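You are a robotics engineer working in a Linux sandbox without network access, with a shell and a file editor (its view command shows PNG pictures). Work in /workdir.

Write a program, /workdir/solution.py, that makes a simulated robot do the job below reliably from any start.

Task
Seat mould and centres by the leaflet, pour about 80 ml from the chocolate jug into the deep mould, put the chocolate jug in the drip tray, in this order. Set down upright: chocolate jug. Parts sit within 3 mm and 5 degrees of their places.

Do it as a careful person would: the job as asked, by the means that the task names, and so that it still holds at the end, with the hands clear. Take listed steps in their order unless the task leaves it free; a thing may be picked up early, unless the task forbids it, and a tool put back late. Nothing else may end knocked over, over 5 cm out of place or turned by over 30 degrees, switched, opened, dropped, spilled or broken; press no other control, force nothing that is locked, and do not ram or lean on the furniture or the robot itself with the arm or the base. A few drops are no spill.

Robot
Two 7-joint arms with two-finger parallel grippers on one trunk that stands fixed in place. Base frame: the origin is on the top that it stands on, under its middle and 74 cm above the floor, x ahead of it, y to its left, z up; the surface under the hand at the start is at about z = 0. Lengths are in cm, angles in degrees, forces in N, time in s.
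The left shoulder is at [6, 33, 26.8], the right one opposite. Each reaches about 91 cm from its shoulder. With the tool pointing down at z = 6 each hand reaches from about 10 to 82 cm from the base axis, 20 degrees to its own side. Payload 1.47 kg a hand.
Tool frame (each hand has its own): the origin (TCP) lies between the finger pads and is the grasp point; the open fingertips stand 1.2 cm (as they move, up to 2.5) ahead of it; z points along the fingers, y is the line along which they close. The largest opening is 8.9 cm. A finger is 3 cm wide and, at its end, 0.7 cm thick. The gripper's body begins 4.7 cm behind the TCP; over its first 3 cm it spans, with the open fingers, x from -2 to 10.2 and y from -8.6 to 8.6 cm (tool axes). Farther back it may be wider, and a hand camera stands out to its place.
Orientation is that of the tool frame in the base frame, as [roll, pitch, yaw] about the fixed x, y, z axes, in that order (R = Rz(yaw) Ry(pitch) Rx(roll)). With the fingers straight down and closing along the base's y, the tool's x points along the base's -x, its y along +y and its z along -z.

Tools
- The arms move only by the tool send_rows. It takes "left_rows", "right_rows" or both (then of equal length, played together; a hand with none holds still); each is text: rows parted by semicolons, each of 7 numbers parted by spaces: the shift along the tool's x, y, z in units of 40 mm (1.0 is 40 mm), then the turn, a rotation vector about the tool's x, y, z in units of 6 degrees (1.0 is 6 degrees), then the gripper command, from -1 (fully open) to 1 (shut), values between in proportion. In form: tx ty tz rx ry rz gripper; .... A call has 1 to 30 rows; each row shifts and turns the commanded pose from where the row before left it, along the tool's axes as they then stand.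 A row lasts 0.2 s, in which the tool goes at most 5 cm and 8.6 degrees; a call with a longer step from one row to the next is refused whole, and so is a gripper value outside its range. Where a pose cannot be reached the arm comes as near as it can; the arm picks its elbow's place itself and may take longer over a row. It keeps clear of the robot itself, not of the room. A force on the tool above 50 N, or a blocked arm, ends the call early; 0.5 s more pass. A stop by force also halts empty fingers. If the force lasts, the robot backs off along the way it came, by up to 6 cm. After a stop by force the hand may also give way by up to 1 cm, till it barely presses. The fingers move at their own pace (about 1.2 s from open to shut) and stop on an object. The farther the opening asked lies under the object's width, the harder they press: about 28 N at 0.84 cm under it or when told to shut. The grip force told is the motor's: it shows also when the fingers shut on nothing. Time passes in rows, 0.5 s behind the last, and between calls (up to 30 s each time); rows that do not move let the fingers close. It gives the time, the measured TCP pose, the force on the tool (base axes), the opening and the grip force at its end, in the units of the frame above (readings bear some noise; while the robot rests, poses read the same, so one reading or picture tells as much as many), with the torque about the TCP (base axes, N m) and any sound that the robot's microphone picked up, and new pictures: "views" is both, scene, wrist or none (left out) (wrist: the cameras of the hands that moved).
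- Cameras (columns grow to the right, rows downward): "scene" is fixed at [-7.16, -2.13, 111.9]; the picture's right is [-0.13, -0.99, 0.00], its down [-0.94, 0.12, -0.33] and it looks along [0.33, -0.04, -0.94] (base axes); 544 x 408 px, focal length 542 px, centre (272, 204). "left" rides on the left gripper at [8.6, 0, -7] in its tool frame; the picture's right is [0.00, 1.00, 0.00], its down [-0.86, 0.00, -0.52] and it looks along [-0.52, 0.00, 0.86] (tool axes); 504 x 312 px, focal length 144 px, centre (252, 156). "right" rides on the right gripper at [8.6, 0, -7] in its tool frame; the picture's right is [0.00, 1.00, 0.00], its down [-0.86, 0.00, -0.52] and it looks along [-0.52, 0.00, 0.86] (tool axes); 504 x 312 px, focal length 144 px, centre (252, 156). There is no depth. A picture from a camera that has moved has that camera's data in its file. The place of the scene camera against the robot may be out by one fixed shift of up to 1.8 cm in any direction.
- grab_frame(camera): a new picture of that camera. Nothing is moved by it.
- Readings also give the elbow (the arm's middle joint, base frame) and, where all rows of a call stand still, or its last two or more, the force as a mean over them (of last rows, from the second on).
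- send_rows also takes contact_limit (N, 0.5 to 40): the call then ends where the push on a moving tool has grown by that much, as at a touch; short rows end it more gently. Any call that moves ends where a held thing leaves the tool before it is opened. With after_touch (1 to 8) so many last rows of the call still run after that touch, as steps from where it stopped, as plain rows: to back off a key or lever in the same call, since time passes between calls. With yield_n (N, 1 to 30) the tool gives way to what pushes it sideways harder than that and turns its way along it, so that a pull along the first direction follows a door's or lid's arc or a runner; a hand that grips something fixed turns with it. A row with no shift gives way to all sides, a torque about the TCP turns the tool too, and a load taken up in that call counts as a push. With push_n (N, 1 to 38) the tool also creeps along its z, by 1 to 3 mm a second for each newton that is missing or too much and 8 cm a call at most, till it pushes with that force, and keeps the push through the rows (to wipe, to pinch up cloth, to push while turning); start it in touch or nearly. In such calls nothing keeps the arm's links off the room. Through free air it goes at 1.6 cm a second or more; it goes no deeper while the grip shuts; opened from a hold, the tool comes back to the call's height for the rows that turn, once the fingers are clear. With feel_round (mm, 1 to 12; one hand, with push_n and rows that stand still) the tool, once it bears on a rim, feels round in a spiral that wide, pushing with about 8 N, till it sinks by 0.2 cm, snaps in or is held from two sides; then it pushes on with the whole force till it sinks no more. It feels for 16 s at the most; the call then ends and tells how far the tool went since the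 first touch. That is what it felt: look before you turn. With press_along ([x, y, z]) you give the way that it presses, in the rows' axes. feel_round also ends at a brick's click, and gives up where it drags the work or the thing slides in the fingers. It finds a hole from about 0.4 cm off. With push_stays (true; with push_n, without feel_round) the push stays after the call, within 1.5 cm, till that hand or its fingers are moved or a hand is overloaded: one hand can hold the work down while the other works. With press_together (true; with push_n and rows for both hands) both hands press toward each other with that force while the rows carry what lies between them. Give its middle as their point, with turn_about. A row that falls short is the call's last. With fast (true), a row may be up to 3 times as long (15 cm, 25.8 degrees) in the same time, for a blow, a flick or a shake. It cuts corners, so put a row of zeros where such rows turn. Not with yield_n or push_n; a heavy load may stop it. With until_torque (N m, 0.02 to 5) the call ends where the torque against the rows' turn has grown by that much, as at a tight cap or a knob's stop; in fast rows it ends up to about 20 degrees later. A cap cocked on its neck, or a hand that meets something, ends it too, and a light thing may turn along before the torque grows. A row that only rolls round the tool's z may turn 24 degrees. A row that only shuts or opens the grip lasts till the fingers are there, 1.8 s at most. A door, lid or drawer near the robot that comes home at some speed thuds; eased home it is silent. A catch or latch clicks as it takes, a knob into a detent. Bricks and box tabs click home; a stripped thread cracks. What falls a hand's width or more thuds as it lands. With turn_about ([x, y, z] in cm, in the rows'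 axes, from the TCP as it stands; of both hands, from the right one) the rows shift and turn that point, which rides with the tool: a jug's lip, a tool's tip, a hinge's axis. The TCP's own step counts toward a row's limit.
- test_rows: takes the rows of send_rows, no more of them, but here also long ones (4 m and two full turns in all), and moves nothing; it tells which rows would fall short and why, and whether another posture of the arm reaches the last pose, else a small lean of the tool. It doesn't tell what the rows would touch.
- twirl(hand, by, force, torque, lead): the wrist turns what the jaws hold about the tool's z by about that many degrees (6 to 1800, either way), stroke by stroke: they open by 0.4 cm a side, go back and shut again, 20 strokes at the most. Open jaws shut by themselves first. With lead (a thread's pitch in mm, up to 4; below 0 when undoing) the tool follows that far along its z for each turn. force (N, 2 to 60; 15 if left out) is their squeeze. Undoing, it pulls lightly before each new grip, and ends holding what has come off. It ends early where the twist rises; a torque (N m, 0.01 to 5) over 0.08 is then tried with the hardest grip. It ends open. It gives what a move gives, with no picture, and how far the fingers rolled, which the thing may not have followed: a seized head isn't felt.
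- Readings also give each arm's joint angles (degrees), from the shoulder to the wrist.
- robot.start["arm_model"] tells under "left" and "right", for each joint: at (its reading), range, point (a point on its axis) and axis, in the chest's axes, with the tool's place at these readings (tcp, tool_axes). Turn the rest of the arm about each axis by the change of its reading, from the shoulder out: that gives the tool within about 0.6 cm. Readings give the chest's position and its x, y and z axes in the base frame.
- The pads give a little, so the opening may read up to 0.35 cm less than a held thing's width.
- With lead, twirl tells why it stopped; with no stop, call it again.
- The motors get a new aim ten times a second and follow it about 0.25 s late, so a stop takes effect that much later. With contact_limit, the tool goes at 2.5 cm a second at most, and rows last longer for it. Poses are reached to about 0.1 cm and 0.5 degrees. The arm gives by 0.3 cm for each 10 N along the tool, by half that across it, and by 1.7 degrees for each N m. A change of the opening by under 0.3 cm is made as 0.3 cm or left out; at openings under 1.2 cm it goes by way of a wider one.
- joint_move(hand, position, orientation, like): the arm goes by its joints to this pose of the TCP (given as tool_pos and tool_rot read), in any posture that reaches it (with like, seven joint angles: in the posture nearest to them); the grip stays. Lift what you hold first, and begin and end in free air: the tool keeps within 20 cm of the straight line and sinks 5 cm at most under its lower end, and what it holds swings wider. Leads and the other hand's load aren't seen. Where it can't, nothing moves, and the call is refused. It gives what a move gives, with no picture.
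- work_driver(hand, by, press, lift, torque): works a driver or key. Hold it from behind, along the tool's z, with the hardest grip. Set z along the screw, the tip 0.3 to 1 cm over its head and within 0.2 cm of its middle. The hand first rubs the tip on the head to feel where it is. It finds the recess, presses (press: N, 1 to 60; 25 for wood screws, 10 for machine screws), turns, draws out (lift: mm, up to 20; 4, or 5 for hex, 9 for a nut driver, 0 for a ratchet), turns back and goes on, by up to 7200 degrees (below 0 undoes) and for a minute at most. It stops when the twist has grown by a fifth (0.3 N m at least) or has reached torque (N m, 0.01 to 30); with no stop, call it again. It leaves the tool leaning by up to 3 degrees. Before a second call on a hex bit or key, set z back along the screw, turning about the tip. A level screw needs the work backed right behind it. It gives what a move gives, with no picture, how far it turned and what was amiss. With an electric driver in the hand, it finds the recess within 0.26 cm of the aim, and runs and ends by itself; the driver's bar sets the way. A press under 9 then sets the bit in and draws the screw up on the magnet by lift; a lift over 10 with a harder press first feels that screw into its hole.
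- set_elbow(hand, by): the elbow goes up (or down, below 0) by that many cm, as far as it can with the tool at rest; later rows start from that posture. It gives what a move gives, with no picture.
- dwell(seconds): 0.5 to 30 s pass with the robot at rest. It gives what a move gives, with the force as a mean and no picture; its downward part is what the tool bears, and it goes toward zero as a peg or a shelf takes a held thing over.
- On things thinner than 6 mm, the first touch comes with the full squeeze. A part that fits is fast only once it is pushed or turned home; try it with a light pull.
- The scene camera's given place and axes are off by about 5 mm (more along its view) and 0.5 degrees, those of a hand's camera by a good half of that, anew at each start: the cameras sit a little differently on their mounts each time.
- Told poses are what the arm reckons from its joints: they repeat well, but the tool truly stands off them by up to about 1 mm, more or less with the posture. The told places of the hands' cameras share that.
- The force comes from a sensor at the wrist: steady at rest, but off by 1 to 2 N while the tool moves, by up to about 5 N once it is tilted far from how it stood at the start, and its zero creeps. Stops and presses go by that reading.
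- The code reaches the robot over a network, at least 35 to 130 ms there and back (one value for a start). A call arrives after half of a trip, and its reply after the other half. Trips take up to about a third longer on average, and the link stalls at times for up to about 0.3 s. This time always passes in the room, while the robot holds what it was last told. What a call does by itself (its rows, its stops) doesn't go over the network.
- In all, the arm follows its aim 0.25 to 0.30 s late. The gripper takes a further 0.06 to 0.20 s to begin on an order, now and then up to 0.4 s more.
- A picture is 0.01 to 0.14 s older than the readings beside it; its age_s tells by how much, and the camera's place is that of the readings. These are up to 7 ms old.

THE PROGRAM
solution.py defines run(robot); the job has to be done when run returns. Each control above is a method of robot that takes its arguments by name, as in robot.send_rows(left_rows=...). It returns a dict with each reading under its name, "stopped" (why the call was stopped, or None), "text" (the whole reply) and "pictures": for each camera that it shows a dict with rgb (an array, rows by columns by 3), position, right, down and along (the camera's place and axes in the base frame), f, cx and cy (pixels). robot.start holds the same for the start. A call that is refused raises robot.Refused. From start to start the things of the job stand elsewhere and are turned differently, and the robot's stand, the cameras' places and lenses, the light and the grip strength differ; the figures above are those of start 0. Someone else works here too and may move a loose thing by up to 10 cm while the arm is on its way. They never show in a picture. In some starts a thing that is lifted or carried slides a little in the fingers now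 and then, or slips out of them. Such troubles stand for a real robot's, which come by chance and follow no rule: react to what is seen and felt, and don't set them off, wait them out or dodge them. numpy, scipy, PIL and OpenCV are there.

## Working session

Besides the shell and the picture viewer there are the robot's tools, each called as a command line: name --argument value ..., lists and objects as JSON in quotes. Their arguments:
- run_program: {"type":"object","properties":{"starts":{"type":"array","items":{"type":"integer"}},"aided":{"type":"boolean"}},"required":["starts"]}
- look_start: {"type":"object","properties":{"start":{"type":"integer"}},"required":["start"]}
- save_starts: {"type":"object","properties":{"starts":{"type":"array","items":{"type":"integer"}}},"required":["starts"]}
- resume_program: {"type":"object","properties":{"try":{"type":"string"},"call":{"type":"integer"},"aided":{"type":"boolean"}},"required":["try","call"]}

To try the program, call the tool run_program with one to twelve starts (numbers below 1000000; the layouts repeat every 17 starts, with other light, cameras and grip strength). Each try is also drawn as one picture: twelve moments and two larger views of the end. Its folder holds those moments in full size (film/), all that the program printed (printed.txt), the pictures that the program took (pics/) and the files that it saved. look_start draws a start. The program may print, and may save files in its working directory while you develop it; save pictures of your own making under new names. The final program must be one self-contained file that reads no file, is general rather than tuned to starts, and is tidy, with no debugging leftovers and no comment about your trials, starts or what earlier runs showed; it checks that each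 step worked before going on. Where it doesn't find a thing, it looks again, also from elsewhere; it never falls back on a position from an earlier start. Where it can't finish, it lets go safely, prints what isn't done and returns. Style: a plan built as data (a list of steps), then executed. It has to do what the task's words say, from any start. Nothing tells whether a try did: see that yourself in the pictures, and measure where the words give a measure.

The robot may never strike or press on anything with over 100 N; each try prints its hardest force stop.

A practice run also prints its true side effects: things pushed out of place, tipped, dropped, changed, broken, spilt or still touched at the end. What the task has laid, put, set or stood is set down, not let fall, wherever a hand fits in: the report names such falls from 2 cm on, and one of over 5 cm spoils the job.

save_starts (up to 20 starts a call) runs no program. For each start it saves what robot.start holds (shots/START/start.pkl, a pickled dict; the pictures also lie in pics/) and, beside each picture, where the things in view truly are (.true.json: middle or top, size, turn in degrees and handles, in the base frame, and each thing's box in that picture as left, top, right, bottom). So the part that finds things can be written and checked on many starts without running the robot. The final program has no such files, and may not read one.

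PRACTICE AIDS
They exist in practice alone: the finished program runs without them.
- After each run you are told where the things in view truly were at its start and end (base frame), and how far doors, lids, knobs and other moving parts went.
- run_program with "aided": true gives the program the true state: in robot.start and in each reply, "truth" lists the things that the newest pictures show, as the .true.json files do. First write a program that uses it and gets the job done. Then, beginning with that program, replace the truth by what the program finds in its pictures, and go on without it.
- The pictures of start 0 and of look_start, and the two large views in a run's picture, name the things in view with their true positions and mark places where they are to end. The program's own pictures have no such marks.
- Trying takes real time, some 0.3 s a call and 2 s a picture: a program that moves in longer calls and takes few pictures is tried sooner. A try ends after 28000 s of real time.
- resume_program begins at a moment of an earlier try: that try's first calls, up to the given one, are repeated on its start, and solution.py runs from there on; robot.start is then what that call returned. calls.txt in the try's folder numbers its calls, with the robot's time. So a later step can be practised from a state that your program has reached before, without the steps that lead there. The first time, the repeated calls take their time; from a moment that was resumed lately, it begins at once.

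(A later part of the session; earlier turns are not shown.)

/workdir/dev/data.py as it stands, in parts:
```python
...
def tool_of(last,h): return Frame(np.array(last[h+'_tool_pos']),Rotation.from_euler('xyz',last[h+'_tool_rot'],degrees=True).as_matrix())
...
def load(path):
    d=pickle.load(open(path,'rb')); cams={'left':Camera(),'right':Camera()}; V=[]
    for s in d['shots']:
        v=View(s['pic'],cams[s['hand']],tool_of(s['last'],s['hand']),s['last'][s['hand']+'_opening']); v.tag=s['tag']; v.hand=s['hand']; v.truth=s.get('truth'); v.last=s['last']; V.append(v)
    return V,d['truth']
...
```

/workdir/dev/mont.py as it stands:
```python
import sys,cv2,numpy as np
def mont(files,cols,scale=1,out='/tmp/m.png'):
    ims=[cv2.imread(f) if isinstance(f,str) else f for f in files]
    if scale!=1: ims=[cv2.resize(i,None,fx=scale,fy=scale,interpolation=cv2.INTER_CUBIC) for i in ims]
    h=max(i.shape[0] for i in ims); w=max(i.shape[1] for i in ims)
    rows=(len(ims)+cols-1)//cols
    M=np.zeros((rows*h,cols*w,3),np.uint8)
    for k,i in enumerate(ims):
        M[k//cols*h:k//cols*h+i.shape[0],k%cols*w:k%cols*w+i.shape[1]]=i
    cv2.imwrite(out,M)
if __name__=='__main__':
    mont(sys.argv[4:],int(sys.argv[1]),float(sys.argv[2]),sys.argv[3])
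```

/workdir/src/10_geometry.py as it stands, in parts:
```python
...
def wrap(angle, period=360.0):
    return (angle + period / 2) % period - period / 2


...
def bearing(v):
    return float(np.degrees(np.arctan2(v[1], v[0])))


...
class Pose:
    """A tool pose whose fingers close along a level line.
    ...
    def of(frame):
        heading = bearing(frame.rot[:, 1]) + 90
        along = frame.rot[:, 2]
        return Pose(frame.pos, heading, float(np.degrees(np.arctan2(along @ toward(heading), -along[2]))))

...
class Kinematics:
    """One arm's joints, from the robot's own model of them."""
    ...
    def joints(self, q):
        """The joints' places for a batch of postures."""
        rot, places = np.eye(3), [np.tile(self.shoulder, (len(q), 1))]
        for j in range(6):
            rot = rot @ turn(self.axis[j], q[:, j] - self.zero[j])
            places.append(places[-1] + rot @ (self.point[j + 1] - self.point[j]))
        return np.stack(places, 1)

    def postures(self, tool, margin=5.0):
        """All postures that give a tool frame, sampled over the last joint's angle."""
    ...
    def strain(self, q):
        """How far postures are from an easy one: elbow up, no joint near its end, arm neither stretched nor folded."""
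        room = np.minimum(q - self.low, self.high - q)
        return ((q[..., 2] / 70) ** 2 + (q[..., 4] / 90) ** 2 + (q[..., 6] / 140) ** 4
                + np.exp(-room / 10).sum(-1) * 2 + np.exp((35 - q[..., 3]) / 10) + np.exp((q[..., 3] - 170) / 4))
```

run_program --starts '[205,206,207,209,212,214]' --aided true

```text
start 205: the program ran to its end; ended at 212 s after 208 calls; force stops 0; side effects: none; picture: runs/013_start205/film.png
truly, at the start (base frame, cm): steel carrier middle [27.9, -8.6, 0.7], turned 170.0 degrees; deep mould middle [48.8, -34.0, 3.0], turned -89.0 degrees; marshmallow centre middle [22.6, 33.9, 1.8], turned -74.0 degrees; biscuit centre middle [27.6, 35.3, 1.8], turned -74.0 degrees; marzipan centre middle [34.6, 43.0, 1.0], turned 10.0 degrees; biscuit centre middle [32.7, 31.0, 1.8], turned -95.0 degrees; marzipan centre middle [60.2, 20.2, 1.0], turned 32.0 degrees; marshmallow centre middle [24.1, 28.9, 1.8], turned -74.0 degrees; marshmallow centre middle [25.5, 23.9, 1.8], turned -74.0 degrees; marzipan centre middle [36.7, 27.7, 1.8], turned 47.0 degrees; biscuit centre middle [31.2, 21.6, 1.8], turned 42.0 degrees; marzipan centre middle [46.3, -1.0, 1.0], turned -177.0 degrees; biscuit centre middle [42.7, 10.5, 1.0], turned 117.0 degrees; marshmallow centre middle [26.2, 16.0, 1.8], turned 142.0 degrees; chocolate jug middle [35.2, -27.1, 4.3], turned -128.0 degrees; drip tray top [27.5, -47.9, 0.4], turned -114.0 degrees
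truly, at the end (base frame, cm): steel carrier middle [27.9, -8.6, 0.7], turned 170.0 degrees; deep mould middle [48.8, -34.0, 3.0], turned -89.0 degrees; biscuit centre middle [27.6, 35.3, 1.8], turned -74.0 degrees; marzipan centre middle [34.6, 43.0, 1.0], turned 10.0 degrees; biscuit centre middle [32.7, 31.0, 1.8], turned -95.0 degrees; marzipan centre middle [60.2, 20.2, 1.0], turned 32.0 degrees; marshmallow centre middle [25.5, 23.9, 1.8], turned -74.0 degrees; marzipan centre middle [36.7, 27.7, 1.8], turned 47.0 degrees; biscuit centre middle [31.2, 21.6, 1.8], turned 42.0 degrees; marzipan centre middle [46.3, -1.0, 1.0], turned -177.0 degrees; biscuit centre middle [42.7, 10.5, 1.0], turned 117.0 degrees; marshmallow centre middle [26.2, 16.0, 1.8], turned 142.0 degrees; chocolate jug middle [35.2, -27.1, 4.3], turned -128.0 degrees; drip tray top [27.5, -47.9, 0.4], turned -114.0 degrees; white board middle [29.8, 27.8, 0.4], turned -74.0 degrees; drip tray middle [27.5, -47.9, 0.6], turned -114.0 degrees
2.8]}, {'name': 'marzipan centre', 'centre': [34.6, 43.0, 1.0], 'size': [2.1, 2.0, 2.0], 'yaw': 10.0, 'tilt': 90, 'foot_top_z': [-0.2, 2.3]}, {'name': 'biscuit centre', 'centre': [32.7, 31.0, 1.8], 'size': [2.1, 2.0, 2.0], 'yaw': -95.0, 'tilt': 0, 'foot_top_z': [0.8, 2.8]}, {'name': 'marzipan centre', 'centre': [60.2, 20.2, 1.0], 'size': [2.1, 2.0, 2.0], 'yaw': 32.0, 'tilt': 0, 'foot_top_z': [0.0, 2.0]}, {'name': 'marshmallow centre', 'centre': [24.1, 28.9, 1.8], 'size': [2.1, 2.0, 2.0], 'yaw': -74.0, 'tilt': 0, 'foot_top_z': [0.8, 2.8]}, {'name': 'marshmallow centre', 'centre': [25.5, 23.9, 1.8], 'size': [2.1, 2.0, 2.0], 'yaw': -74.0, 'tilt': 0, 'foot_top_z': [0.8, 2.8]}, {'name': 'marzipan centre', 'centre': [36.7, 27.7, 1.8], 'size': [2.1, 2.0, 2.0],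 'yaw': 47.0, 'tilt': 0, 'foot_top_z': [0.8, 2.8]}, {'name': 'biscuit centre', 'centre': [31.2, 21.6, 1.8], 'size': [2.1, 2.0, 2.0], 'yaw': 42.0, 'tilt': 0, 'foot_top_z': [0.8, 2.8]}, {'name': 'marzipan centre', 'centre': [46.3, -1.0, 1.0], 'size': [2.1, 2.0, 2.0], 'yaw': -177.0, 'tilt': 0, 'foot_top_z': [0.0, 2.0]}, {'name': 'biscuit centre', 'centre': [42.7, 10.5, 1.0], 'size': [2.1, 2.0, 2.0], 'yaw': 117.0, 'tilt': 0, 'foot_top_z': [0.0, 2.0]}, {'name': 'marshmallow centre', 'centre': [26.2, 16.0, 1.8], 'size': [2.1, 2.0, 2.0], 'yaw': 142.0, 'tilt': 0, 'foot_top_z': [0.8, 2.8]}, {'name': 'chocolate jug', 'centre': [35.2, -27.1, 4.3], 'size': [9.2, 5.7, 8.5], 'yaw': -128.0, 'tilt': 0, 'foot_top_z': [0.0, 8.5]}, {'name': 'drip tray', 'top': [27.5, -47.9, 0.4], 'size': [11.4, 9.4], 'yaw': -114.0}], 'pictures': {}}
hover err [0.04 0.13 0.1 ] eff 0.54 room 1.18 strain 4.36
SETBACK the left arm finds no clear way to [23. 34.  9.]
SETBACK the left arm finds no clear way to [23. 34.  9.]
SETBACK the left arm finds no clear way to [23. 34.  9.]
SETBACK the left arm finds no clear way to [23. 34.  9.]
SETBACK the left arm finds no clear way to [23. 34.  9.]
SETBACK the left arm finds no clear way to [28. 35.  9.]
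hover err [-0.14  0.01  0.11] eff 3.27 room 1.33 strain 10.11
  low err [ 0.09 -0.02 -0.11] False
hover err [0.02 0.02 0.02] eff 1.52 room 1.33 strain 6.82
  low err [ 0.02  0.   -0.08] False
hover err [-0.01  0.02 -0.04] eff 1.12 room 1.33 strain 5.64
  low err [ 0.    0.04 -0.06] False
hover err [ 0.01 -0.02  0.06] eff 0.03 room 1.33 strain 4.42
  low err [0.08 0.01 0.02] False
hover err [ 0.03  0.04 -0.01] eff 1.74 room 1.33 strain 5.93
  low err [-0.04  0.05  0.  ] False
t 211.7 real 191.1444914340973

start 206: the program ran to its end; ended at 200 s after 153 calls; force stops 0; side effects: none; picture: runs/013_start206/film.png
truly, at the start (base frame, cm): steel carrier middle [27.9, 4.9, 0.7], turned 144.0 degrees; deep mould middle [50.8, -27.2, 3.0], turned -107.0 degrees; marshmallow centre middle [29.2, 44.5, 1.0], turned 80.0 degrees; biscuit centre middle [40.4, 42.3, 1.8], turned -88.0 degrees; marzipan centre middle [48.3, 45.6, 1.8], turned 91.0 degrees; biscuit centre middle [40.5, 37.1, 1.8], turned -88.0 degrees; marzipan centre middle [54.4, 42.8, 1.0], turned 17.0 degrees; marshmallow centre middle [29.6, 35.8, 1.0], turned 91.0 degrees; marshmallow centre middle [34.6, 30.2, 1.8], turned 37.0 degrees; marzipan centre middle [51.7, 30.6, 1.0], turned -95.0 degrees; biscuit centre middle [40.7, 31.9, 1.8], turned -88.0 degrees; marzipan centre middle [50.8, 9.7, 1.0], turned -22.0 degrees; biscuit centre middle [43.1, 24.6, 1.8], turned 169.0 degrees; marshmallow centre middle [35.2, 24.2, 1.8], turned -171.0 degrees; chocolate jug middle [21.4, -17.0, 4.3], turned 179.0 degrees; drip tray top [29.9, -35.8, 0.4], turned -54.0 degrees
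truly, at the end (base frame, cm): steel carrier middle [27.9, 4.9, 0.7], turned 144.0 degrees; deep mould middle [50.8, -27.2, 3.0], turned -107.0 degrees; marshmallow centre middle [29.2, 44.5, 1.0], turned 80.0 degrees; biscuit centre middle [40.4, 42.3, 1.8], turned -88.0 degrees; marzipan centre middle [48.3, 45.6, 1.8], turned 91.0 degrees; biscuit centre middle [40.5, 37.1, 1.8], turned -88.0 degrees; marzipan centre middle [54.4, 42.8, 1.0], turned 17.0 degrees; marshmallow centre middle [29.6, 35.8, 1.0], turned 91.0 degrees; marshmallow centre middle [34.6, 30.2, 1.8], turned 37.0 degrees; marzipan centre middle [51.7, 30.6, 1.0], turned -95.0 degrees; biscuit centre middle [40.7, 31.9, 1.8], turned -88.0 degrees; marzipan centre middle [50.8, 9.7, 1.0], turned -22.0 degrees; biscuit centre middle [43.1, 24.6, 1.8], turned 169.0 degrees; marshmallow centre middle [35.2, 24.2, 1.8], turned -171.0 degrees; chocolate jug middle [21.4, -17.0, 4.3], turned 179.0 degrees; drip tray top [29.9, -35.8, 0.4], turned -54.0 degrees
 [2.0, 3.9]}, {'name': 'marshmallow centre', 'centre': [29.2, 44.5, 1.0], 'size': [2.1, 2.0, 2.0], 'yaw': 80.0, 'tilt': 0, 'foot_top_z': [0.0, 2.0]}, {'name': 'biscuit centre', 'centre': [40.4, 42.3, 1.8], 'size': [2.1, 2.0, 2.0], 'yaw': -88.0, 'tilt': 0, 'foot_top_z': [0.8, 2.8]}, {'name': 'marzipan centre', 'centre': [48.3, 45.6, 1.8], 'size': [2.1, 2.0, 2.0], 'yaw': 91.0, 'tilt': 0, 'foot_top_z': [0.8, 2.8]}, {'name': 'biscuit centre', 'centre': [40.5, 37.1, 1.8], 'size': [2.1, 2.0, 2.0], 'yaw': -88.0, 'tilt': 0, 'foot_top_z': [0.8, 2.8]}, {'name': 'marzipan centre', 'centre': [54.4, 42.8, 1.0], 'size': [2.1, 2.0, 2.0], 'yaw': 17.0, 'tilt': 0, 'foot_top_z': [0.0, 2.0]}, {'name': 'marshmallow centre', 'centre': [29.6, 35.8, 1.0], 'size': [2.1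, 2.0, 2.0], 'yaw': 91.0, 'tilt': 90, 'foot_top_z': [-0.3, 2.4]}, {'name': 'marshmallow centre', 'centre': [34.6, 30.2, 1.8], 'size': [2.1, 2.0, 2.0], 'yaw': 37.0, 'tilt': 0, 'foot_top_z': [0.8, 2.8]}, {'name': 'marzipan centre', 'centre': [51.7, 30.6, 1.0], 'size': [2.1, 2.0, 2.0], 'yaw': -95.0, 'tilt': 90, 'foot_top_z': [-0.3, 2.4]}, {'name': 'biscuit centre', 'centre': [40.7, 31.9, 1.8], 'size': [2.1, 2.0, 2.0], 'yaw': -88.0, 'tilt': 0, 'foot_top_z': [0.8, 2.8]}, {'name': 'marzipan centre', 'centre': [50.8, 9.7, 1.0], 'size': [2.1, 2.0, 2.0], 'yaw': -22.0, 'tilt': 0, 'foot_top_z': [0.0, 2.0]}, {'name': 'biscuit centre', 'centre': [43.1, 24.6, 1.8], 'size': [2.1, 2.0, 2.0], 'yaw': 169.0, 'tilt': 0, 'foot_top_z': [0.8, 2.8]}, {'name': 'marshmallow centre', 'centre': [35.2, 24.2, 1.8], 'size': [2.1, 2.0, 2.0], 'yaw': -171.0, 'tilt': 0, 'foot_top_z': [0.8, 2.8]}, {'name': 'chocolate jug', 'centre': [21.4, -17.0, 4.3], 'size': [9.2, 5.7, 8.5], 'yaw': 179.0, 'tilt': 0, 'foot_top_z': [0.0, 8.5]}, {'name': 'drip tray', 'top': [29.9, -35.8, 0.4], 'size': [11.4, 9.4], 'yaw': -54.0}], 'pictures': {}}
hover err [ 0.03 -0.04 -0.01] eff 3.33 room 0.85 strain 3.41
hover err [-0.07  0.05 -0.06] eff 0.02 room 0.91 strain 0.01
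hover err [ 0.02 -0.06  0.  ] eff 2.18 room 1.10 strain 1.58
  low err [ 0.04  0.06 -0.01] False
hover err [ 0.11  0.07 -0.01] eff 1.23 room 1.33 strain 0.17
  low err [-0.1  -0.14 -0.04] False
hover err [ 0.02  0.06 -0.06] eff 0.29 room 1.33 strain 0.18
  low err [-0.04 -0.07  0.09] False
hover err [ 0.01 -0.03  0.  ] eff 0.09 room 1.33 strain 0.18
  low err [-0.01 -0.01  0.06] False
hover err [ 0.01 -0.03  0.03] eff 0.46 room 1.33 strain 0.50
  low err [0.04 0.03 0.04] False
t 199.8 real 183.06733226776123

start 207: the program ran to its end; ended at 235 s after 225 calls; force stops 0; side effects: none; picture: runs/013_start207/film.png
truly, at the start (base frame, cm): steel carrier middle [29.5, -1.2, 0.7], turned 95.0 degrees; deep mould middle [42.9, -31.8, 3.0], turned -84.0 degrees; marshmallow centre middle [22.4, 43.6, 1.0], turned -81.0 degrees; biscuit centre middle [29.3, 48.5, 1.0], turned -31.0 degrees; marzipan centre middle [58.1, 39.6, 1.0], turned 114.0 degrees; biscuit centre middle [26.7, 33.9, 1.8], turned 52.0 degrees; marzipan centre middle [36.0, 27.3, 1.8], turned -127.0 degrees; marshmallow centre middle [19.2, 30.2, 1.0], turned 86.0 degrees; marshmallow centre middle [18.2, 24.3, 1.0], turned 85.0 degrees; marzipan centre middle [36.3, 23.2, 1.8], turned -49.0 degrees; biscuit centre middle [31.1, 22.9, 1.8], turned 176.0 degrees; marzipan centre middle [42.3, 23.9, 1.0], turned -27.0 degrees; biscuit centre middle [28.0, 16.4, 1.8], turned 167.0 degrees; marshmallow centre middle [18.5, 19.2, 1.0], turned 85.0 degrees; chocolate jug middle [22.5, -25.3, 4.3], turned 140.0 degrees; drip tray top [28.4, -43.8, 0.4], turned -91.0 degrees
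truly, at the end (base frame, cm): steel carrier middle [29.5, -1.2, 0.7], turned 95.0 degrees; deep mould middle [42.9, -31.8, 3.0], turned -84.0 degrees; marshmallow centre middle [22.4, 43.6, 1.0], turned -81.0 degrees; biscuit centre middle [29.3, 48.5, 1.0], turned -31.0 degrees; marzipan centre middle [58.1, 39.6, 1.0], turned 114.0 degrees; biscuit centre middle [26.7, 33.9, 1.8], turned 52.0 degrees; marzipan centre middle [36.0, 27.3, 1.8], turned -127.0 degrees; marshmallow centre middle [18.2, 24.3, 1.0], turned 85.0 degrees; marzipan centre middle [36.3, 23.2, 1.8], turned -49.0 degrees; biscuit centre middle [31.1, 22.9, 1.8], turned 176.0 degrees; marzipan centre middle [42.3, 23.9, 1.0], turned -27.0 degrees; biscuit centre middle [28.0, 16.4, 1.8], turned 167.0 degrees; marshmallow centre middle [18.5, 19.2, 1.0], turned 85.0 degrees; chocolate jug middle [22.5, -25.3, 4.3], turned 140.0 degrees; drip tray top [28.4, -43.8, 0.4], turned -91.0 degrees; white board middle [29.2, 27.1, 0.4], turned -94.0 degrees
0]}, {'name': 'biscuit centre', 'centre': [26.7, 33.9, 1.8], 'size': [2.1, 2.0, 2.0], 'yaw': 52.0, 'tilt': 0, 'foot_top_z': [0.8, 2.8]}, {'name': 'marzipan centre', 'centre': [36.0, 27.3, 1.8], 'size': [2.1, 2.0, 2.0], 'yaw': -127.0, 'tilt': 0, 'foot_top_z': [0.8, 2.8]}, {'name': 'marshmallow centre', 'centre': [19.2, 30.2, 1.0], 'size': [2.1, 2.0, 2.0], 'yaw': 86.0, 'tilt': 90, 'foot_top_z': [-0.2, 2.3]}, {'name': 'marshmallow centre', 'centre': [18.2, 24.3, 1.0], 'size': [2.1, 2.0, 2.0], 'yaw': 85.0, 'tilt': 90, 'foot_top_z': [-0.4, 2.5]}, {'name': 'marzipan centre', 'centre': [36.3, 23.2, 1.8], 'size': [2.1, 2.0, 2.0], 'yaw': -49.0, 'tilt': 0, 'foot_top_z': [0.8, 2.8]}, {'name': 'biscuit centre', 'centre': [31.1, 22.9, 1.8], 'size': [2.1, 2.0, 2.0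], 'yaw': 176.0, 'tilt': 0, 'foot_top_z': [0.8, 2.8]}, {'name': 'marzipan centre', 'centre': [42.3, 23.9, 1.0], 'size': [2.1, 2.0, 2.0], 'yaw': -27.0, 'tilt': 0, 'foot_top_z': [0.0, 2.0]}, {'name': 'biscuit centre', 'centre': [28.0, 16.4, 1.8], 'size': [2.1, 2.0, 2.0], 'yaw': 167.0, 'tilt': 0, 'foot_top_z': [0.8, 2.8]}, {'name': 'marshmallow centre', 'centre': [18.5, 19.2, 1.0], 'size': [2.1, 2.0, 2.0], 'yaw': 85.0, 'tilt': 90, 'foot_top_z': [-0.2, 2.3]}, {'name': 'chocolate jug', 'centre': [22.5, -25.3, 4.3], 'size': [9.2, 5.7, 8.5], 'yaw': 140.0, 'tilt': 0, 'foot_top_z': [0.0, 8.5]}, {'name': 'drip tray', 'top': [28.4, -43.8, 0.4], 'size': [11.4, 9.4], 'yaw': -91.0}], 'pictures': {}}
SETBACK the left arm finds no clear way to [19. 30.  8.]
SETBACK the left arm finds no clear way to [19. 30.  8.]
SETBACK the left arm finds no clear way to [19. 30.  8.]
SETBACK the left arm finds no clear way to [19. 30.  8.]
SETBACK the left arm finds no clear way to [19. 30.  8.]
SETBACK the left arm finds no clear way to [18. 24.  8.]
SETBACK the left arm finds no clear way to [18. 24.  8.]
SETBACK the left arm finds no clear way to [18. 24.  8.]
SETBACK the left arm finds no clear way to [18. 24.  8.]
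SETBACK the left arm finds no clear way to [18. 24.  8.]
hover err [-0.03 -0.01 -0.02] eff 3.77 room 0.76 strain 18.56
hover err [ 0.   -0.01  0.  ] eff 1.03 room 1.33 strain 0.81
  low err [0.01 0.06 0.06] False
hover err [-0.06 -0.05 -0.02] eff 3.34 room 1.33 strain 8.07
  low err [-0.01 -0.02  0.01] False
hover err [ 0.08  0.03 -0.02] eff 0.10 room 1.33 strain 0.08
  low err [-0.11 -0.03 -0.03] False
hover err [-0.01  0.05  0.  ] eff 1.16 room 1.33 strain 0.99
  low err [0.02 0.   0.05] False
t 235.2 real 245.6799817085266

start 209: the program ran to its end; ended at 141 s after 120 calls; force stops 0; side effects: none; picture: runs/013_start209/film.png
truly, at the start (base frame, cm): steel carrier middle [48.0, -14.9, 0.7], turned -15.0 degrees; deep mould middle [71.7, 12.5, 3.0], turned -1.0 degrees; marshmallow centre middle [11.2, 12.2, 1.0], turned -32.0 degrees; biscuit centre middle [19.0, 12.5, 1.0], turned -99.0 degrees; marzipan centre middle [1.0, 9.1, 1.0], turned 63.0 degrees; biscuit centre middle [16.9, -2.0, 1.8], turned -2.0 degrees; marzipan centre middle [19.6, 3.6, 1.8], turned 24.0 degrees; marshmallow centre middle [16.7, -7.2, 1.8], turned -2.0 degrees; marshmallow centre middle [23.3, -9.6, 1.8], turned -55.0 degrees; marzipan centre middle [31.8, 9.6, 1.0], turned -4.0 degrees; biscuit centre middle [22.1, -2.1, 1.8], turned -2.0 degrees; marzipan centre middle [26.1, 4.6, 1.8], turned 164.0 degrees; biscuit centre middle [26.6, -4.6, 1.8], turned -106.0 degrees; marshmallow centre middle [28.1, -10.7, 1.8], turned 136.0 degrees; chocolate jug middle [67.4, -2.4, 4.3], turned -94.0 degrees; drip tray top [87.8, -7.9, 0.4], turned 17.0 degrees
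truly, at the end (base frame, cm): steel carrier middle [48.0, -14.9, 0.7], turned -15.0 degrees; deep mould middle [71.7, 12.5, 3.0], turned -1.0 degrees; marshmallow centre middle [11.2, 12.2, 1.0], turned -32.0 degrees; biscuit centre middle [19.0, 12.5, 1.0], turned -99.0 degrees; biscuit centre middle [16.9, -2.0, 1.8], turned -2.0 degrees; marzipan centre middle [19.6, 3.6, 1.8], turned 24.0 degrees; marshmallow centre middle [16.7, -7.2, 1.8], turned -2.0 degrees; marshmallow centre middle [23.3, -9.6, 1.8], turned -55.0 degrees; marzipan centre middle [31.8, 9.6, 1.0], turned -4.0 degrees; biscuit centre middle [22.1, -2.1, 1.8], turned -2.0 degrees; marzipan centre middle [26.1, 4.6, 1.8], turned 164.0 degrees; biscuit centre middle [26.6, -4.6, 1.8], turned -106.0 degrees; marshmallow centre middle [28.1, -10.7, 1.8], turned 136.0 degrees; chocolate jug middle [67.4, -2.4, 4.3], turned -94.0 degrees; drip tray top [87.8, -7.9, 0.4], turned 17.0 degrees; white board middle [19.5, -2.0, 0.4], turned -2.0 degrees
[0.8, 2.8]}, {'name': 'marshmallow centre', 'centre': [28.1, -10.7, 1.8], 'size': [2.1, 2.0, 2.0], 'yaw': 136.0, 'tilt': 0, 'foot_top_z': [0.8, 2.8]}, {'name': 'chocolate jug', 'centre': [67.4, -2.4, 4.3], 'size': [9.2, 5.7, 8.5], 'yaw': -94.0, 'tilt': 0, 'foot_top_z': [0.0, 8.5]}, {'name': 'drip tray', 'top': [87.8, -7.9, 0.4], 'size': [11.4, 9.4], 'yaw': 17.0}], 'pictures': {}}
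SETBACK jug the left arm did not get through: stopped in row 5 (left hand): the arm was blocked (forearm on something outside); the commanded pose is now the measured one
SETBACK board the left arm did not get through: stopped in row 2 (left hand): the arm was blocked (forearm on something outside); the commanded pose is now the measured one
SETBACK top 0 the left arm did not get through: stopped in row 10 (left hand): the arm was blocked (forearm on something outside); the commanded pose is now the measured one
SETBACK the left arm finds no clear way to [11. 12.  8.]
SETBACK the left arm finds no clear way to [11. 12.  8.]
SETBACK the left arm finds no clear way to [11. 12.  8.]
SETBACK the left arm finds no clear way to [11. 12.  8.]
SETBACK the left arm finds no clear way to [11. 12.  8.]
SETBACK top 1 the left arm did not get through: stopped in row 4 (left hand): the arm was blocked (forearm on something outside); the commanded pose is now the measured one
SETBACK the left arm finds no clear way to [19. 12.  8.]
SETBACK the left arm finds no clear way to [19. 12.  8.]
SETBACK the left arm finds no clear way to [19. 12.  8.]
SETBACK the left arm finds no clear way to [19. 12.  8.]
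SETBACK the left arm finds no clear way to [19. 12.  8.]
SETBACK top 2 the left arm did not get through: stopped in row 2 (left hand): the arm was blocked (forearm on something outside); the commanded pose is now the measured one
SETBACK the left arm finds no clear way to [1. 9. 8.]
SETBACK the left arm finds no clear way to [1. 9. 8.]
SETBACK the left arm finds no clear way to [1. 9. 8.]
SETBACK the left arm finds no clear way to [1. 9. 8.]
SETBACK the left arm finds no clear way to [1. 9. 8.]
hover err [-0.04 -0.12  0.01] eff 0.18 room 1.06 strain 0.35
  low err [ 0.06  0.01 -0.02] False
hover err [0.06 0.02 0.02] eff 0.08 room 1.33 strain 0.31
  low err [-0.06 -0.02 -0.05] False
hover err [-0.03 -0.12  0.04] eff 0.03 room 1.33 strain 0.27
  low err [-0.06  0.08 -0.04] False
hover err [0.09 0.05 0.  ] eff 0.36 room 1.26 strain 0.30
  low err [-0.08 -0.01  0.04] False
t 141.4 real 130.9594624042511

start 212: the program ran to its end; ended at 159 s after 139 calls; force stops 0; side effects: none; picture: runs/013_start212/film.png
truly, at the start (base frame, cm): steel carrier middle [50.8, -1.1, 0.7], turned -110.0 degrees; deep mould middle [79.9, 11.4, 3.0], turned -5.0 degrees; marshmallow centre middle [8.8, -3.0, 1.3], turned -146.0 degrees; biscuit centre middle [7.2, 13.6, 1.0], turned 143.0 degrees; marzipan centre middle [13.0, 17.8, 1.0], turned 89.0 degrees; biscuit centre middle [17.1, 4.4, 1.8], turned -28.0 degrees; marzipan centre middle [24.2, 25.0, 1.0], turned 109.0 degrees; marshmallow centre middle [17.5, -12.7, 1.0], turned 77.0 degrees; marshmallow centre middle [23.6, -0.2, 1.8], turned 0.0 degrees; marzipan centre middle [21.4, 17.2, 1.0], turned -101.0 degrees; biscuit centre middle [21.0, 4.7, 1.8], turned -86.0 degrees; marzipan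 centre middle [28.9, 7.8, 1.8], turned 46.0 degrees; biscuit centre middle [33.8, 9.9, 1.0], turned 33.0 degrees; marshmallow centre middle [29.1, -10.7, 1.0], turned 99.0 degrees; chocolate jug middle [70.6, -6.1, 4.3], turned 108.0 degrees; drip tray top [90.9, -11.1, 0.4], turned 29.0 degrees
truly, at the end (base frame, cm): steel carrier middle [50.8, -1.1, 0.7], turned -110.0 degrees; deep mould middle [79.9, 11.4, 3.0], turned -5.0 degrees; marshmallow centre middle [8.8, -3.0, 1.3], turned -146.0 degrees; biscuit centre middle [7.2, 13.6, 1.0], turned 143.0 degrees; marzipan centre middle [13.0, 17.8, 1.0], turned 89.0 degrees; biscuit centre middle [17.1, 4.4, 1.8], turned -28.0 degrees; marzipan centre middle [24.2, 25.0, 1.0], turned 109.0 degrees; marshmallow centre middle [17.5, -12.7, 1.0], turned 77.0 degrees; marshmallow centre middle [23.6, -0.2, 1.8], turned 0.0 degrees; marzipan centre middle [21.4, 17.2, 1.0], turned -101.0 degrees; biscuit centre middle [21.0, 4.7, 1.8], turned -86.0 degrees; marzipan centre middle [28.9, 7.8, 1.8], turned 46.0 degrees; biscuit centre middle [33.8, 9.9, 1.0], turned 33.0 degrees; marshmallow centre middle [29.1, -10.7, 1.0], turned 99.0 degrees; chocolate jug middle [70.6, -6.1, 4.3], turned 108.0 degrees; drip tray top [90.9, -11.1, 0.4], turned 29.0 degrees
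in row 2 (left hand): the arm was blocked (forearm on something outside); the commanded pose is now the measured one
SETBACK the left arm finds no clear way to [ 7. 14.  8.]
SETBACK the left arm did not get through: stopped in row 2 (left hand): the arm was blocked (forearm on something outside); the commanded pose is now the measured one
SETBACK the left arm finds no clear way to [ 7. 14.  8.]
SETBACK the left arm finds no clear way to [ 7. 14.  8.]
SETBACK top 2 the left hand cannot look at [13. 18.  1.]
SETBACK the left arm did not get through: stopped in row 1 (left hand): the arm was blocked; the commanded pose is now the measured one
SETBACK the left arm did not get through: stopped in row 2 (left hand): the arm was blocked (forearm on something outside); the commanded pose is now the measured one
SETBACK the left arm did not get through: stopped in row 1 (left hand): the arm was blocked (forearm on something outside); the commanded pose is now the measured one
SETBACK the left arm did not get through: stopped in row 1 (left hand): the arm was blocked (forearm on something outside); the commanded pose is now the measured one
SETBACK the left arm did not get through: stopped in row 1 (left hand): the arm was blocked; the commanded pose is now the measured one
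SETBACK top 3 the left arm did not get through: stopped in row 2 (left hand): the arm was blocked (forearm on something outside); the commanded pose is now the measured one
hover err [ 0.04 -0.02  0.03] eff 0.48 room 1.33 strain 0.47
  low err [ 0.   -0.02  0.02] False
SETBACK top 4 the left arm did not get through: stopped in row 10 (left hand): the arm was blocked (forearm on something outside); the commanded pose is now the measured one
hover err [ 0.01 -0.11  0.08] eff 0.32 room 1.11 strain 0.30
  low err [-0.06  0.09  0.01] False
SETBACK top 5 the left arm did not get through: stopped in row 5 (left hand): the arm was blocked (forearm on something outside); the commanded pose is now the measured one
hover err [ 0.03 -0.01 -0.04] eff 0.16 room 0.54 strain 0.12
  low err [0.   0.02 0.  ] False
SETBACK top 6 the left arm did not get through: stopped in row 6 (left hand): the arm was blocked; the commanded pose is now the measured one
SETBACK the left arm did not get through: stopped in row 3 (left hand): the arm was blocked; the commanded pose is now the measured one
hover err [ 0.03 -0.01  0.05] eff 0.32 room 1.33 strain 1.57
  low err [ 0.    0.09 -0.05] False
t 158.5 real 133.38258695602417

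start 214: the program ran to its end; ended at 214 s after 189 calls; force stops 0; side effects: none; picture: runs/013_start214/film.png
truly, at the start (base frame, cm): steel carrier middle [30.2, 7.7, 0.7], turned -87.0 degrees; deep mould middle [41.5, -31.1, 3.0], turned -92.0 degrees; marshmallow centre middle [21.1, 48.7, 1.0], turned 27.0 degrees; biscuit centre middle [37.5, 52.9, 1.0], turned -112.0 degrees; marzipan centre middle [39.6, 47.3, 1.0], turned 0.0 degrees; biscuit centre middle [35.4, 36.7, 1.8], turned -92.0 degrees; marzipan centre middle [40.6, 36.5, 1.8], turned -92.0 degrees; marshmallow centre middle [16.2, 28.4, 1.0], turned 77.0 degrees; marshmallow centre middle [20.4, 34.6, 1.0], turned 39.0 degrees; marzipan centre middle [43.4, 32.1, 1.8], turned 24.0 degrees; biscuit centre middle [32.4, 31.1, 1.8], turned 38.0 degrees; marzipan centre middle [40.1, 27.6, 1.8], turned -162.0 degrees; biscuit centre middle [32.2, 25.0, 1.8], turned -159.0 degrees; marshmallow centre middle [16.8, 23.8, 1.0], turned 47.0 degrees; chocolate jug middle [23.0, -18.2, 4.3], turned -90.0 degrees; drip tray top [24.9, -35.6, 0.4], turned -87.0 degrees
truly, at the end (base frame, cm): steel carrier middle [30.2, 7.7, 0.7], turned -87.0 degrees; deep mould middle [41.5, -31.1, 3.0], turned -92.0 degrees; marshmallow centre middle [21.1, 48.7, 1.0], turned 27.0 degrees; marzipan centre middle [39.6, 47.3, 1.0], turned 0.0 degrees; biscuit centre middle [35.4, 36.7, 1.8], turned -92.0 degrees; marzipan centre middle [40.6, 36.5, 1.8], turned -92.0 degrees; marshmallow centre middle [16.2, 28.4, 1.0], turned 77.0 degrees; marshmallow centre middle [20.4, 34.6, 1.0], turned 39.0 degrees; marzipan centre middle [43.4, 32.1, 1.8], turned 24.0 degrees; biscuit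 centre middle [32.4, 31.1, 1.8], turned 38.0 degrees; marzipan centre middle [40.1, 27.6, 1.8], turned -162.0 degrees; biscuit centre middle [32.2, 25.0, 1.8], turned -159.0 degrees; marshmallow centre middle [16.8, 23.8, 1.0], turned 47.0 degrees; chocolate jug middle [23.0, -18.2, 4.3], turned -90.0 degrees; drip tray top [24.9, -35.6, 0.4], turned -87.0 degrees; white board middle [35.3, 34.1, 0.4], turned -92.0 degrees
0, 2.0], 'yaw': -112.0, 'tilt': 0, 'foot_top_z': [0.0, 2.0]}, {'name': 'marzipan centre', 'centre': [39.6, 47.3, 1.0], 'size': [2.1, 2.0, 2.0], 'yaw': 0.0, 'tilt': 90, 'foot_top_z': [-0.3, 2.4]}, {'name': 'biscuit centre', 'centre': [35.4, 36.7, 1.8], 'size': [2.1, 2.0, 2.0], 'yaw': -92.0, 'tilt': 0, 'foot_top_z': [0.8, 2.8]}, {'name': 'marzipan centre', 'centre': [40.6, 36.5, 1.8], 'size': [2.1, 2.0, 2.0], 'yaw': -92.0, 'tilt': 0, 'foot_top_z': [0.8, 2.8]}, {'name': 'marshmallow centre', 'centre': [16.2, 28.4, 1.0], 'size': [2.1, 2.0, 2.0], 'yaw': 77.0, 'tilt': 0, 'foot_top_z': [0.0, 2.0]}, {'name': 'marshmallow centre', 'centre': [20.4, 34.6, 1.0], 'size': [2.1, 2.0, 2.0], 'yaw': 39.0, 'tilt': 0, 'foot_top_z': [0.0, 2.0]}, {'name': 'marzipan centre', 'centre': [43.4, 32.1, 1.8], 'size': [2.1, 2.0, 2.0], 'yaw': 24.0, 'tilt': 0, 'foot_top_z': [0.8, 2.8]}, {'name': 'biscuit centre', 'centre': [32.4, 31.1, 1.8], 'size': [2.1, 2.0, 2.0], 'yaw': 38.0, 'tilt': 0, 'foot_top_z': [0.8, 2.8]}, {'name': 'marzipan centre', 'centre': [40.1, 27.6, 1.8], 'size': [2.1, 2.0, 2.0], 'yaw': -162.0, 'tilt': 0, 'foot_top_z': [0.8, 2.8]}, {'name': 'biscuit centre', 'centre': [32.2, 25.0, 1.8], 'size': [2.1, 2.0, 2.0], 'yaw': -159.0, 'tilt': 0, 'foot_top_z': [0.8, 2.8]}, {'name': 'marshmallow centre', 'centre': [16.8, 23.8, 1.0], 'size': [2.1, 2.0, 2.0], 'yaw': 47.0, 'tilt':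 0, 'foot_top_z': [0.0, 2.0]}, {'name': 'chocolate jug', 'centre': [23.0, -18.2, 4.3], 'size': [9.2, 5.7, 8.5], 'yaw': -90.0, 'tilt': 0, 'foot_top_z': [0.0, 8.5]}, {'name': 'drip tray', 'top': [24.9, -35.6, 0.4], 'size': [11.4, 9.4], 'yaw': -87.0}], 'pictures': {}}
hover err [ 0.04 -0.03  0.03] eff 0.17 room 0.99 strain 0.24
hover err [ 0.01  0.04 -0.07] eff 3.29 room 1.33 strain 6.31
  low err [ 0.02 -0.02  0.01] False
hover err [0.09 0.09 0.03] eff 0.10 room 1.33 strain 0.11
  low err [-0.07 -0.03  0.01] False
hover err [ 0.15  0.02 -0.02] eff 0.60 room 1.33 strain 0.61
  low err [-0.05  0.01 -0.04] False
hover err [ 0.03  0.03 -0.02] eff 1.70 room 1.33 strain 1.32
  low err [ 0.05  0.02 -0.02] False
hover err [-0.07  0.01  0.01] eff 1.23 room 1.33 strain 1.16
  low err [-0.01 -0.01 -0.08] False
SETBACK the left arm finds no clear way to [17. 24.  8.]
SETBACK the left arm finds no clear way to [17. 24.  8.]
SETBACK the left arm finds no clear way to [17. 24.  8.]
SETBACK the left arm finds no clear way to [17. 24.  8.]
SETBACK the left arm finds no clear way to [17. 24.  8.]
t 209.5 real 210.26872086524963
```

```bash
cd /workdir
head -c 900 runs/013_start209/printed.txt; echo; grep -h walls runs/013*/printed.txt; ./py - <<'E'
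from data import *
st=pickle.load(open('shots/0/start.pkl','rb'));K={h:Kinematics(st,h) for h in('left','right')}
for r,sl in(('209',slice(2,27)),('212',slice(14,24))):
  d=pickle.load(open(f'runs/013_start{r}/S.pkl','rb'))
  for i,s in list(enumerate(d['shots']))[sl]:
    h=s['hand'];f=tool_of(s['last'],h);P=Pose.of(f);q=K[h].postures(f);q=q[K[h].strain(q).argmin()]
    if h=='left':print(i,s['tag'],h[0],P.pos.round(0),round(wrap(P.heading-bearing(P.pos-K[h].shoulder))),round(P.pitch),np.round(s['last'][h+'_joint angles']).astype(int),np.round(s['last'][h+'_elbow']),K[h].joints(q[None])[0,3].round(0))
  print(np.round(s['last']['left_joint angles']),s['last']['left_elbow'],s['last']['left_tool_pos'])
d=pickle.load(open(f'runs/013_start209/S.pkl','rb'));s=d['shots'][-1];print(np.round(s['last']['left_joint angles']),s['last']['left_elbow'],s['last']['left_tool_pos'])
E
```

```text
walls [(array([48., 51.,  0.]), 90)]
{'stopped': None, 'text': 'every row is in reach', 'every row is in reach': '', 'truth': [{'name': 'steel carrier', 'centre': [48.0, -14.9, 0.7], 'size': [25.0, 17.0, 1.4], 'yaw': -15.0, 'tilt': 0, 'foot_top_z': [0.0, 1.4]}, {'name': 'deep mould', 'centre': [71.7, 12.5, 3.0], 'size': [23.8, 12.0, 1.9], 'yaw': -1.0, 'tilt': 0, 'foot_top_z': [2.0, 3.9]}, {'name': 'marshmallow centre', 'centre': [11.2, 12.2, 1.0], 'size': [2.1, 2.0, 2.0], 'yaw': -32.0, 'tilt': 0, 'foot_top_z': [0.0, 2.0]}, {'name': 'biscuit centre', 'centre': [19.0, 12.5, 1.0], 'size': [2.1, 2.0, 2.0], 'yaw': -99.0, 'tilt': 0, 'foot_top_z': [0.0, 2.0]}, {'name': 'marzipan centre', 'centre': [1.0, 9.1, 1.0], 'size': [2.1, 2.0, 2.0], 'yaw': 63.0, 'tilt': 0, 'foot_top_z': [0.0, 2.0]}, {'name': 'biscuit centre', 'centre': [16.9, -2.0, 1.8], 'size': [2.1, 2.0, 2.0], 'yaw': -2.0, 'tilt': 0, 'f
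walls [(array([86., -4.,  0.]), 0)]
walls [(array([86.,  4.,  0.]), 0), (array([ 39., -68.,   0.]), -90)]
walls [(array([81.,  0.,  0.]), 0)]
walls [(array([48., 51.,  0.]), 90)]
walls [(array([48., 52.,  0.]), 90)]
walls [(array([ 34., -68.,   0.]), -90), (array([81.,  4.,  0.]), 0)]
2 survey l [38. 18. 35.] -114 0 [  30  -28   -5  123   -1   81 -112] [-2. 38. 55.] [ 0. 41. 55.]
4 survey l [40. 10. 37.] 9 10 [ 14 -22  17 117   6  74   4] [-0. 33. 56.] [ 1. 36. 56.]
5 survey l [60. 14. 37.] 9 30 [  6  -4  15 109  -7  45  14] [ 9. 31. 56.] [ 9. 32. 56.]
11 carrier l [ 53. -10.  15.] -97 10 [  35   40    6   73    6   69 -101] [24. 20. 46.] [24. 20. 46.]
12 carrier l [41. -7. 10.] 0 25 [ 60  14 -10 135  15   6 -12] [13. 23. 54.] [14. 24. 54.]
13 carrier l [ 43. -20.  16.] 96 10 [ 85  46 -41  73  20  71  88] [12. 10. 44.] [16. 13. 46.]
14 leaflet l [48. 10. 21.] 109 55 [ 75  30 -32  96 -29  92 129] [14. 16. 50.] [15. 17. 50.]
15 mould l [69. 19. 14.] -55 10 [ 11  34  -1  86  11  55 -64] [27. 29. 48.] [27. 30. 48.]
16 mould l [63.  7. 11.] 57 26 [ 65  37 -41 101   0  37  65] [18. 16. 48.] [21. 20. 49.]
17 tray l [79. -1. 13.] -11 25 [ 24  64   0  42   7  49 -16] [32. 21. 35.] [32. 22. 35.]
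18 tray l [77. -5. 13.] 11 25 [ 33  64 -10  43   4  49  12] [30. 18. 35.] [31. 19. 35.]
19 jug l [67.  7. 16.] -55 10 [ 16  37   8  78   5  60 -59] [27. 26. 47.] [27. 27. 47.]
20 jug l [59. -4. 13.] 57 25 [ 63  35 -27  95 -11  42  71] [17. 16. 48.] [19. 17. 49.]
21 jug l [60. -6.  8.] 67 40 [ 74  50 -38  89 -17  42  93] [16. 10. 42.] [17. 11. 43.]
22 jug l [60.  4.  8.] 0 40 [ 45  31 -28 122 -55 -19  57] [21. 21. 49.] [22. 24. 50.]
23 board l [12. -1. 18.] 70 10 [ 28 -39  54 148  26  56  52] [-10.  37.  52.] [ 3. 39. 56.]
24 top 3 l [15.  5. 10.] 0 10 [ 52 -33  27 170  26  32 -18] [-3. 41. 54.] [12. 46. 53.]
25 hover 3 l [17. -2.  9.] 0 0 [ 38  -6  36 149   6  36  -4] [ 5. 30. 56.] [ 7. 30. 56.]
26 low 3 l [17. -2.  5.] 0 0 [ 36   2  36 150  -3  28   2] [ 9. 27. 56.] [ 8. 27. 56.]
[ 36.   2.  36. 150.  -3.  28.   2.] [8.6, 27.27, 55.9] [16.96, -1.99, 4.58]
14 leaflet l [63.  9. 21.] 105 55 [ 53  63 -34  42 -20 102 111] [25. 12. 36.] [26. 13. 36.]
15 mould l [77. 18. 14.] -54 10 [  1  59  20  46  -9  71 -53] [34. 31. 38.] [33. 29. 38.]
16 mould l [72.  6. 11.] 56 25 [ 39  48 -16  74 -14  49  71] [26. 18. 43.] [27. 19. 43.]
17 tray l [83.  1. 10.] -35 40 [  7  80  40  31 -13  44 -45] [35. 26. 28.] [35. 25. 29.]
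18 tray l [78. -7. 10.] 12 40 [ 32  59  -4  65 -18  17  29] [30. 19. 37.] [29. 17. 37.]
19 jug l [71. -1. 16.] -54 10 [ 16  61  26  40 -15  76 -51] [32. 23. 37.] [32. 22. 37.]
20 jug l [ 62. -11.  13.] 56 25 [ 49  46  -7  72 -22  53  74] [23. 15. 44.] [22. 14. 43.]
21 jug l [ 63. -12.   8.] 67 40 [ 57  58 -15  63 -32  55  96] [22. 11. 38.] [21.  9. 37.]
22 jug l [63. -3.  8.] 0 40 [ 25  38  -1 106 -58  -6  52] [26. 24. 47.] [24. 22. 47.]
23 hover 0 l [ 9. -3.  8.] 75 0 [ 14 -16  74 149  26  38  55] [-2. 30. 55.] [ 7. 30. 56.]
[ 14. -16.  74. 149.  26.  38.  55.] [-1.8, 29.8, 55.29] [8.83, -3.1, 8.12]
[ -2. -49.  -1. 138.   0.  76.  -4.] [-12.7, 32.3, 50.01] [35.06, 34.73, 36.81]
```

```bash
cd /workdir && grep -n -v grab runs/013_start209/calls.txt | awk '{printf "%s %s %s; ",$1,$2,$4}' | cut -d: -f2- | head -c 1800; echo; ./py - <<'E'
from data import *
for r in ('209','212'):
  d=pickle.load(open(f'runs/013_start{r}/S.pkl','rb'))
  for i in (0,2,3,6,8): s=d['shots'][i]; print(r,i,s['last']['t'],s['last'].get('stopped'),np.round(s['last']['left_joint angles']),s['last']['left_elbow'],s['last']['left_tool_pos'])
E
```

```text
3 2.0 joint_move; 5:5 5.6 joint_move; 7:7 5.8 test_rows; 8:8 10.1 send_rows; 10:10 10.3 test_rows; 11:11 12.4 send_rows; 13:13 12.6 test_rows; 14:14 15.5 send_rows; 15:15 15.6 test_rows; 16:16 18.2 send_rows; 18:18 18.4 test_rows; 19:19 20.5 send_rows; 21:21 24.2 test_rows; 22:22 24.4 test_rows; 23:23 27.6 send_rows; 25:25 27.9 test_rows; 26:26 31.5 send_rows; 28:28 31.8 test_rows; 29:29 35.5 send_rows; 31:31 35.8 test_rows; 32:32 40.0 send_rows; 33:33 40.2 test_rows; 34:34 45.0 send_rows; 36:36 45.5 test_rows; 37:37 49.1 send_rows; 39:39 49.4 test_rows; 40:40 53.0 send_rows; 42:42 53.3 test_rows; 43:43 56.0 send_rows; 44:44 57.4 set_elbow; 46:46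 57.7 test_rows; 47:47 63.2 send_rows; 49:49 63.4 test_rows; 50:50 67.3 send_rows; 52:52 67.7 test_rows; 53:53 70.6 send_rows; 55:55 70.9 test_rows; 56:56 72.6 send_rows; 58:58 72.8 test_rows; 59:59 75.7 send_rows; 61:61 76.0 test_rows; 62:62 79.9 send_rows; 64:64 80.2 test_rows; 65:65 81.6 send_rows; 67:67 81.8 test_rows; 68:68 84.5 send_rows; 70:70 84.8 test_rows; 71:71 87.6 send_rows; 72:72 87.8 test_rows; 73:73 89.5 send_rows; 74:74 89.7 test_rows; 75:75 93.6 send_rows; 77:77 94.1 test_rows; 78:78 97.4 send_rows; 79:79 99.8 test_rows; 80:80 101.1 send_rows; 81:81 103.2 test_rows; 82:82 104.1 send_rows; 83:83 105.6 test_rows; 84:84 106.8 send_rows; 86:86 107.2 test_rows; 87:87 108.6 send_rows; 89:89 111.4 send_rows; 91:91 113.0 send_rows; 92:92 113.1 test_rows; 93:93 114.6 send_rows; 95:95 114.9 test_rows; 96:96 116.3 send_rows; 98:98 119.1 send_rows; 100:100 120.7 send_rows; 101:101 120.8 test_rows; 102:102 122.1 send_rows; 104:104 122.4 test_rows; 105:105 123.8 send_rows; 107:107 126.6 send_rows; 109:109 128.2 send_rows; 110:110 128.4 test_rows; 111:111 132.3 send_rows; 112:112 132.4 test_rows; 113:113 135.3 send_rows; 115:
209 0 0.0 None [  40.  -21.   -6.  119.   -2.   82. -145.] [1.9, 37.1, 56.0] [36.95, 12.93, 34.16]
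209 2 2.0 None [  30.  -28.   -5.  123.   -1.   81. -112.] [-1.51, 37.9, 55.21] [37.89, 18.47, 35.24]
209 3 5.6 None [  30.  -28.   -5.  123.   -1.   81. -113.] [-1.51, 37.9, 55.21] [37.89, 18.46, 35.27]
209 6 18.2 None [  0. -49.  -3. 137.  -2.  77.  -1.] [-12.7, 33.4, 49.9] [34.94, 34.6, 36.96]
209 8 27.6 None [  0. -49.  -3. 137.  -2.  77.  -1.] [-12.7, 33.4, 49.9] [34.94, 34.6, 36.96]
212 0 0.0 None [  25.  -23.   -7.  115.   -3.   88. -161.] [0.11, 36.5, 55.79] [39.99, 23.14, 37.56]
212 2 4.1 None [ -5. -49.   1. 137.   2.  77.  -5.] [-12.61, 31.19, 49.99] [35.0, 34.67, 37.0]
212 3 7.7 None [ -5. -49.   1. 137.   2.  77.  -5.] [-12.61, 31.19, 49.99] [34.97, 34.66, 37.0]
212 6 18.3 None [ -6. -49.   1. 138.   2.  76.  -6.] [-12.71, 31.0, 49.91] [35.09, 34.76, 36.89]
212 8 26.5 None [ -6. -49.   1. 138.   2.  76.  -6.] [-12.71, 31.0, 49.91] [35.09, 34.76, 36.88]
```

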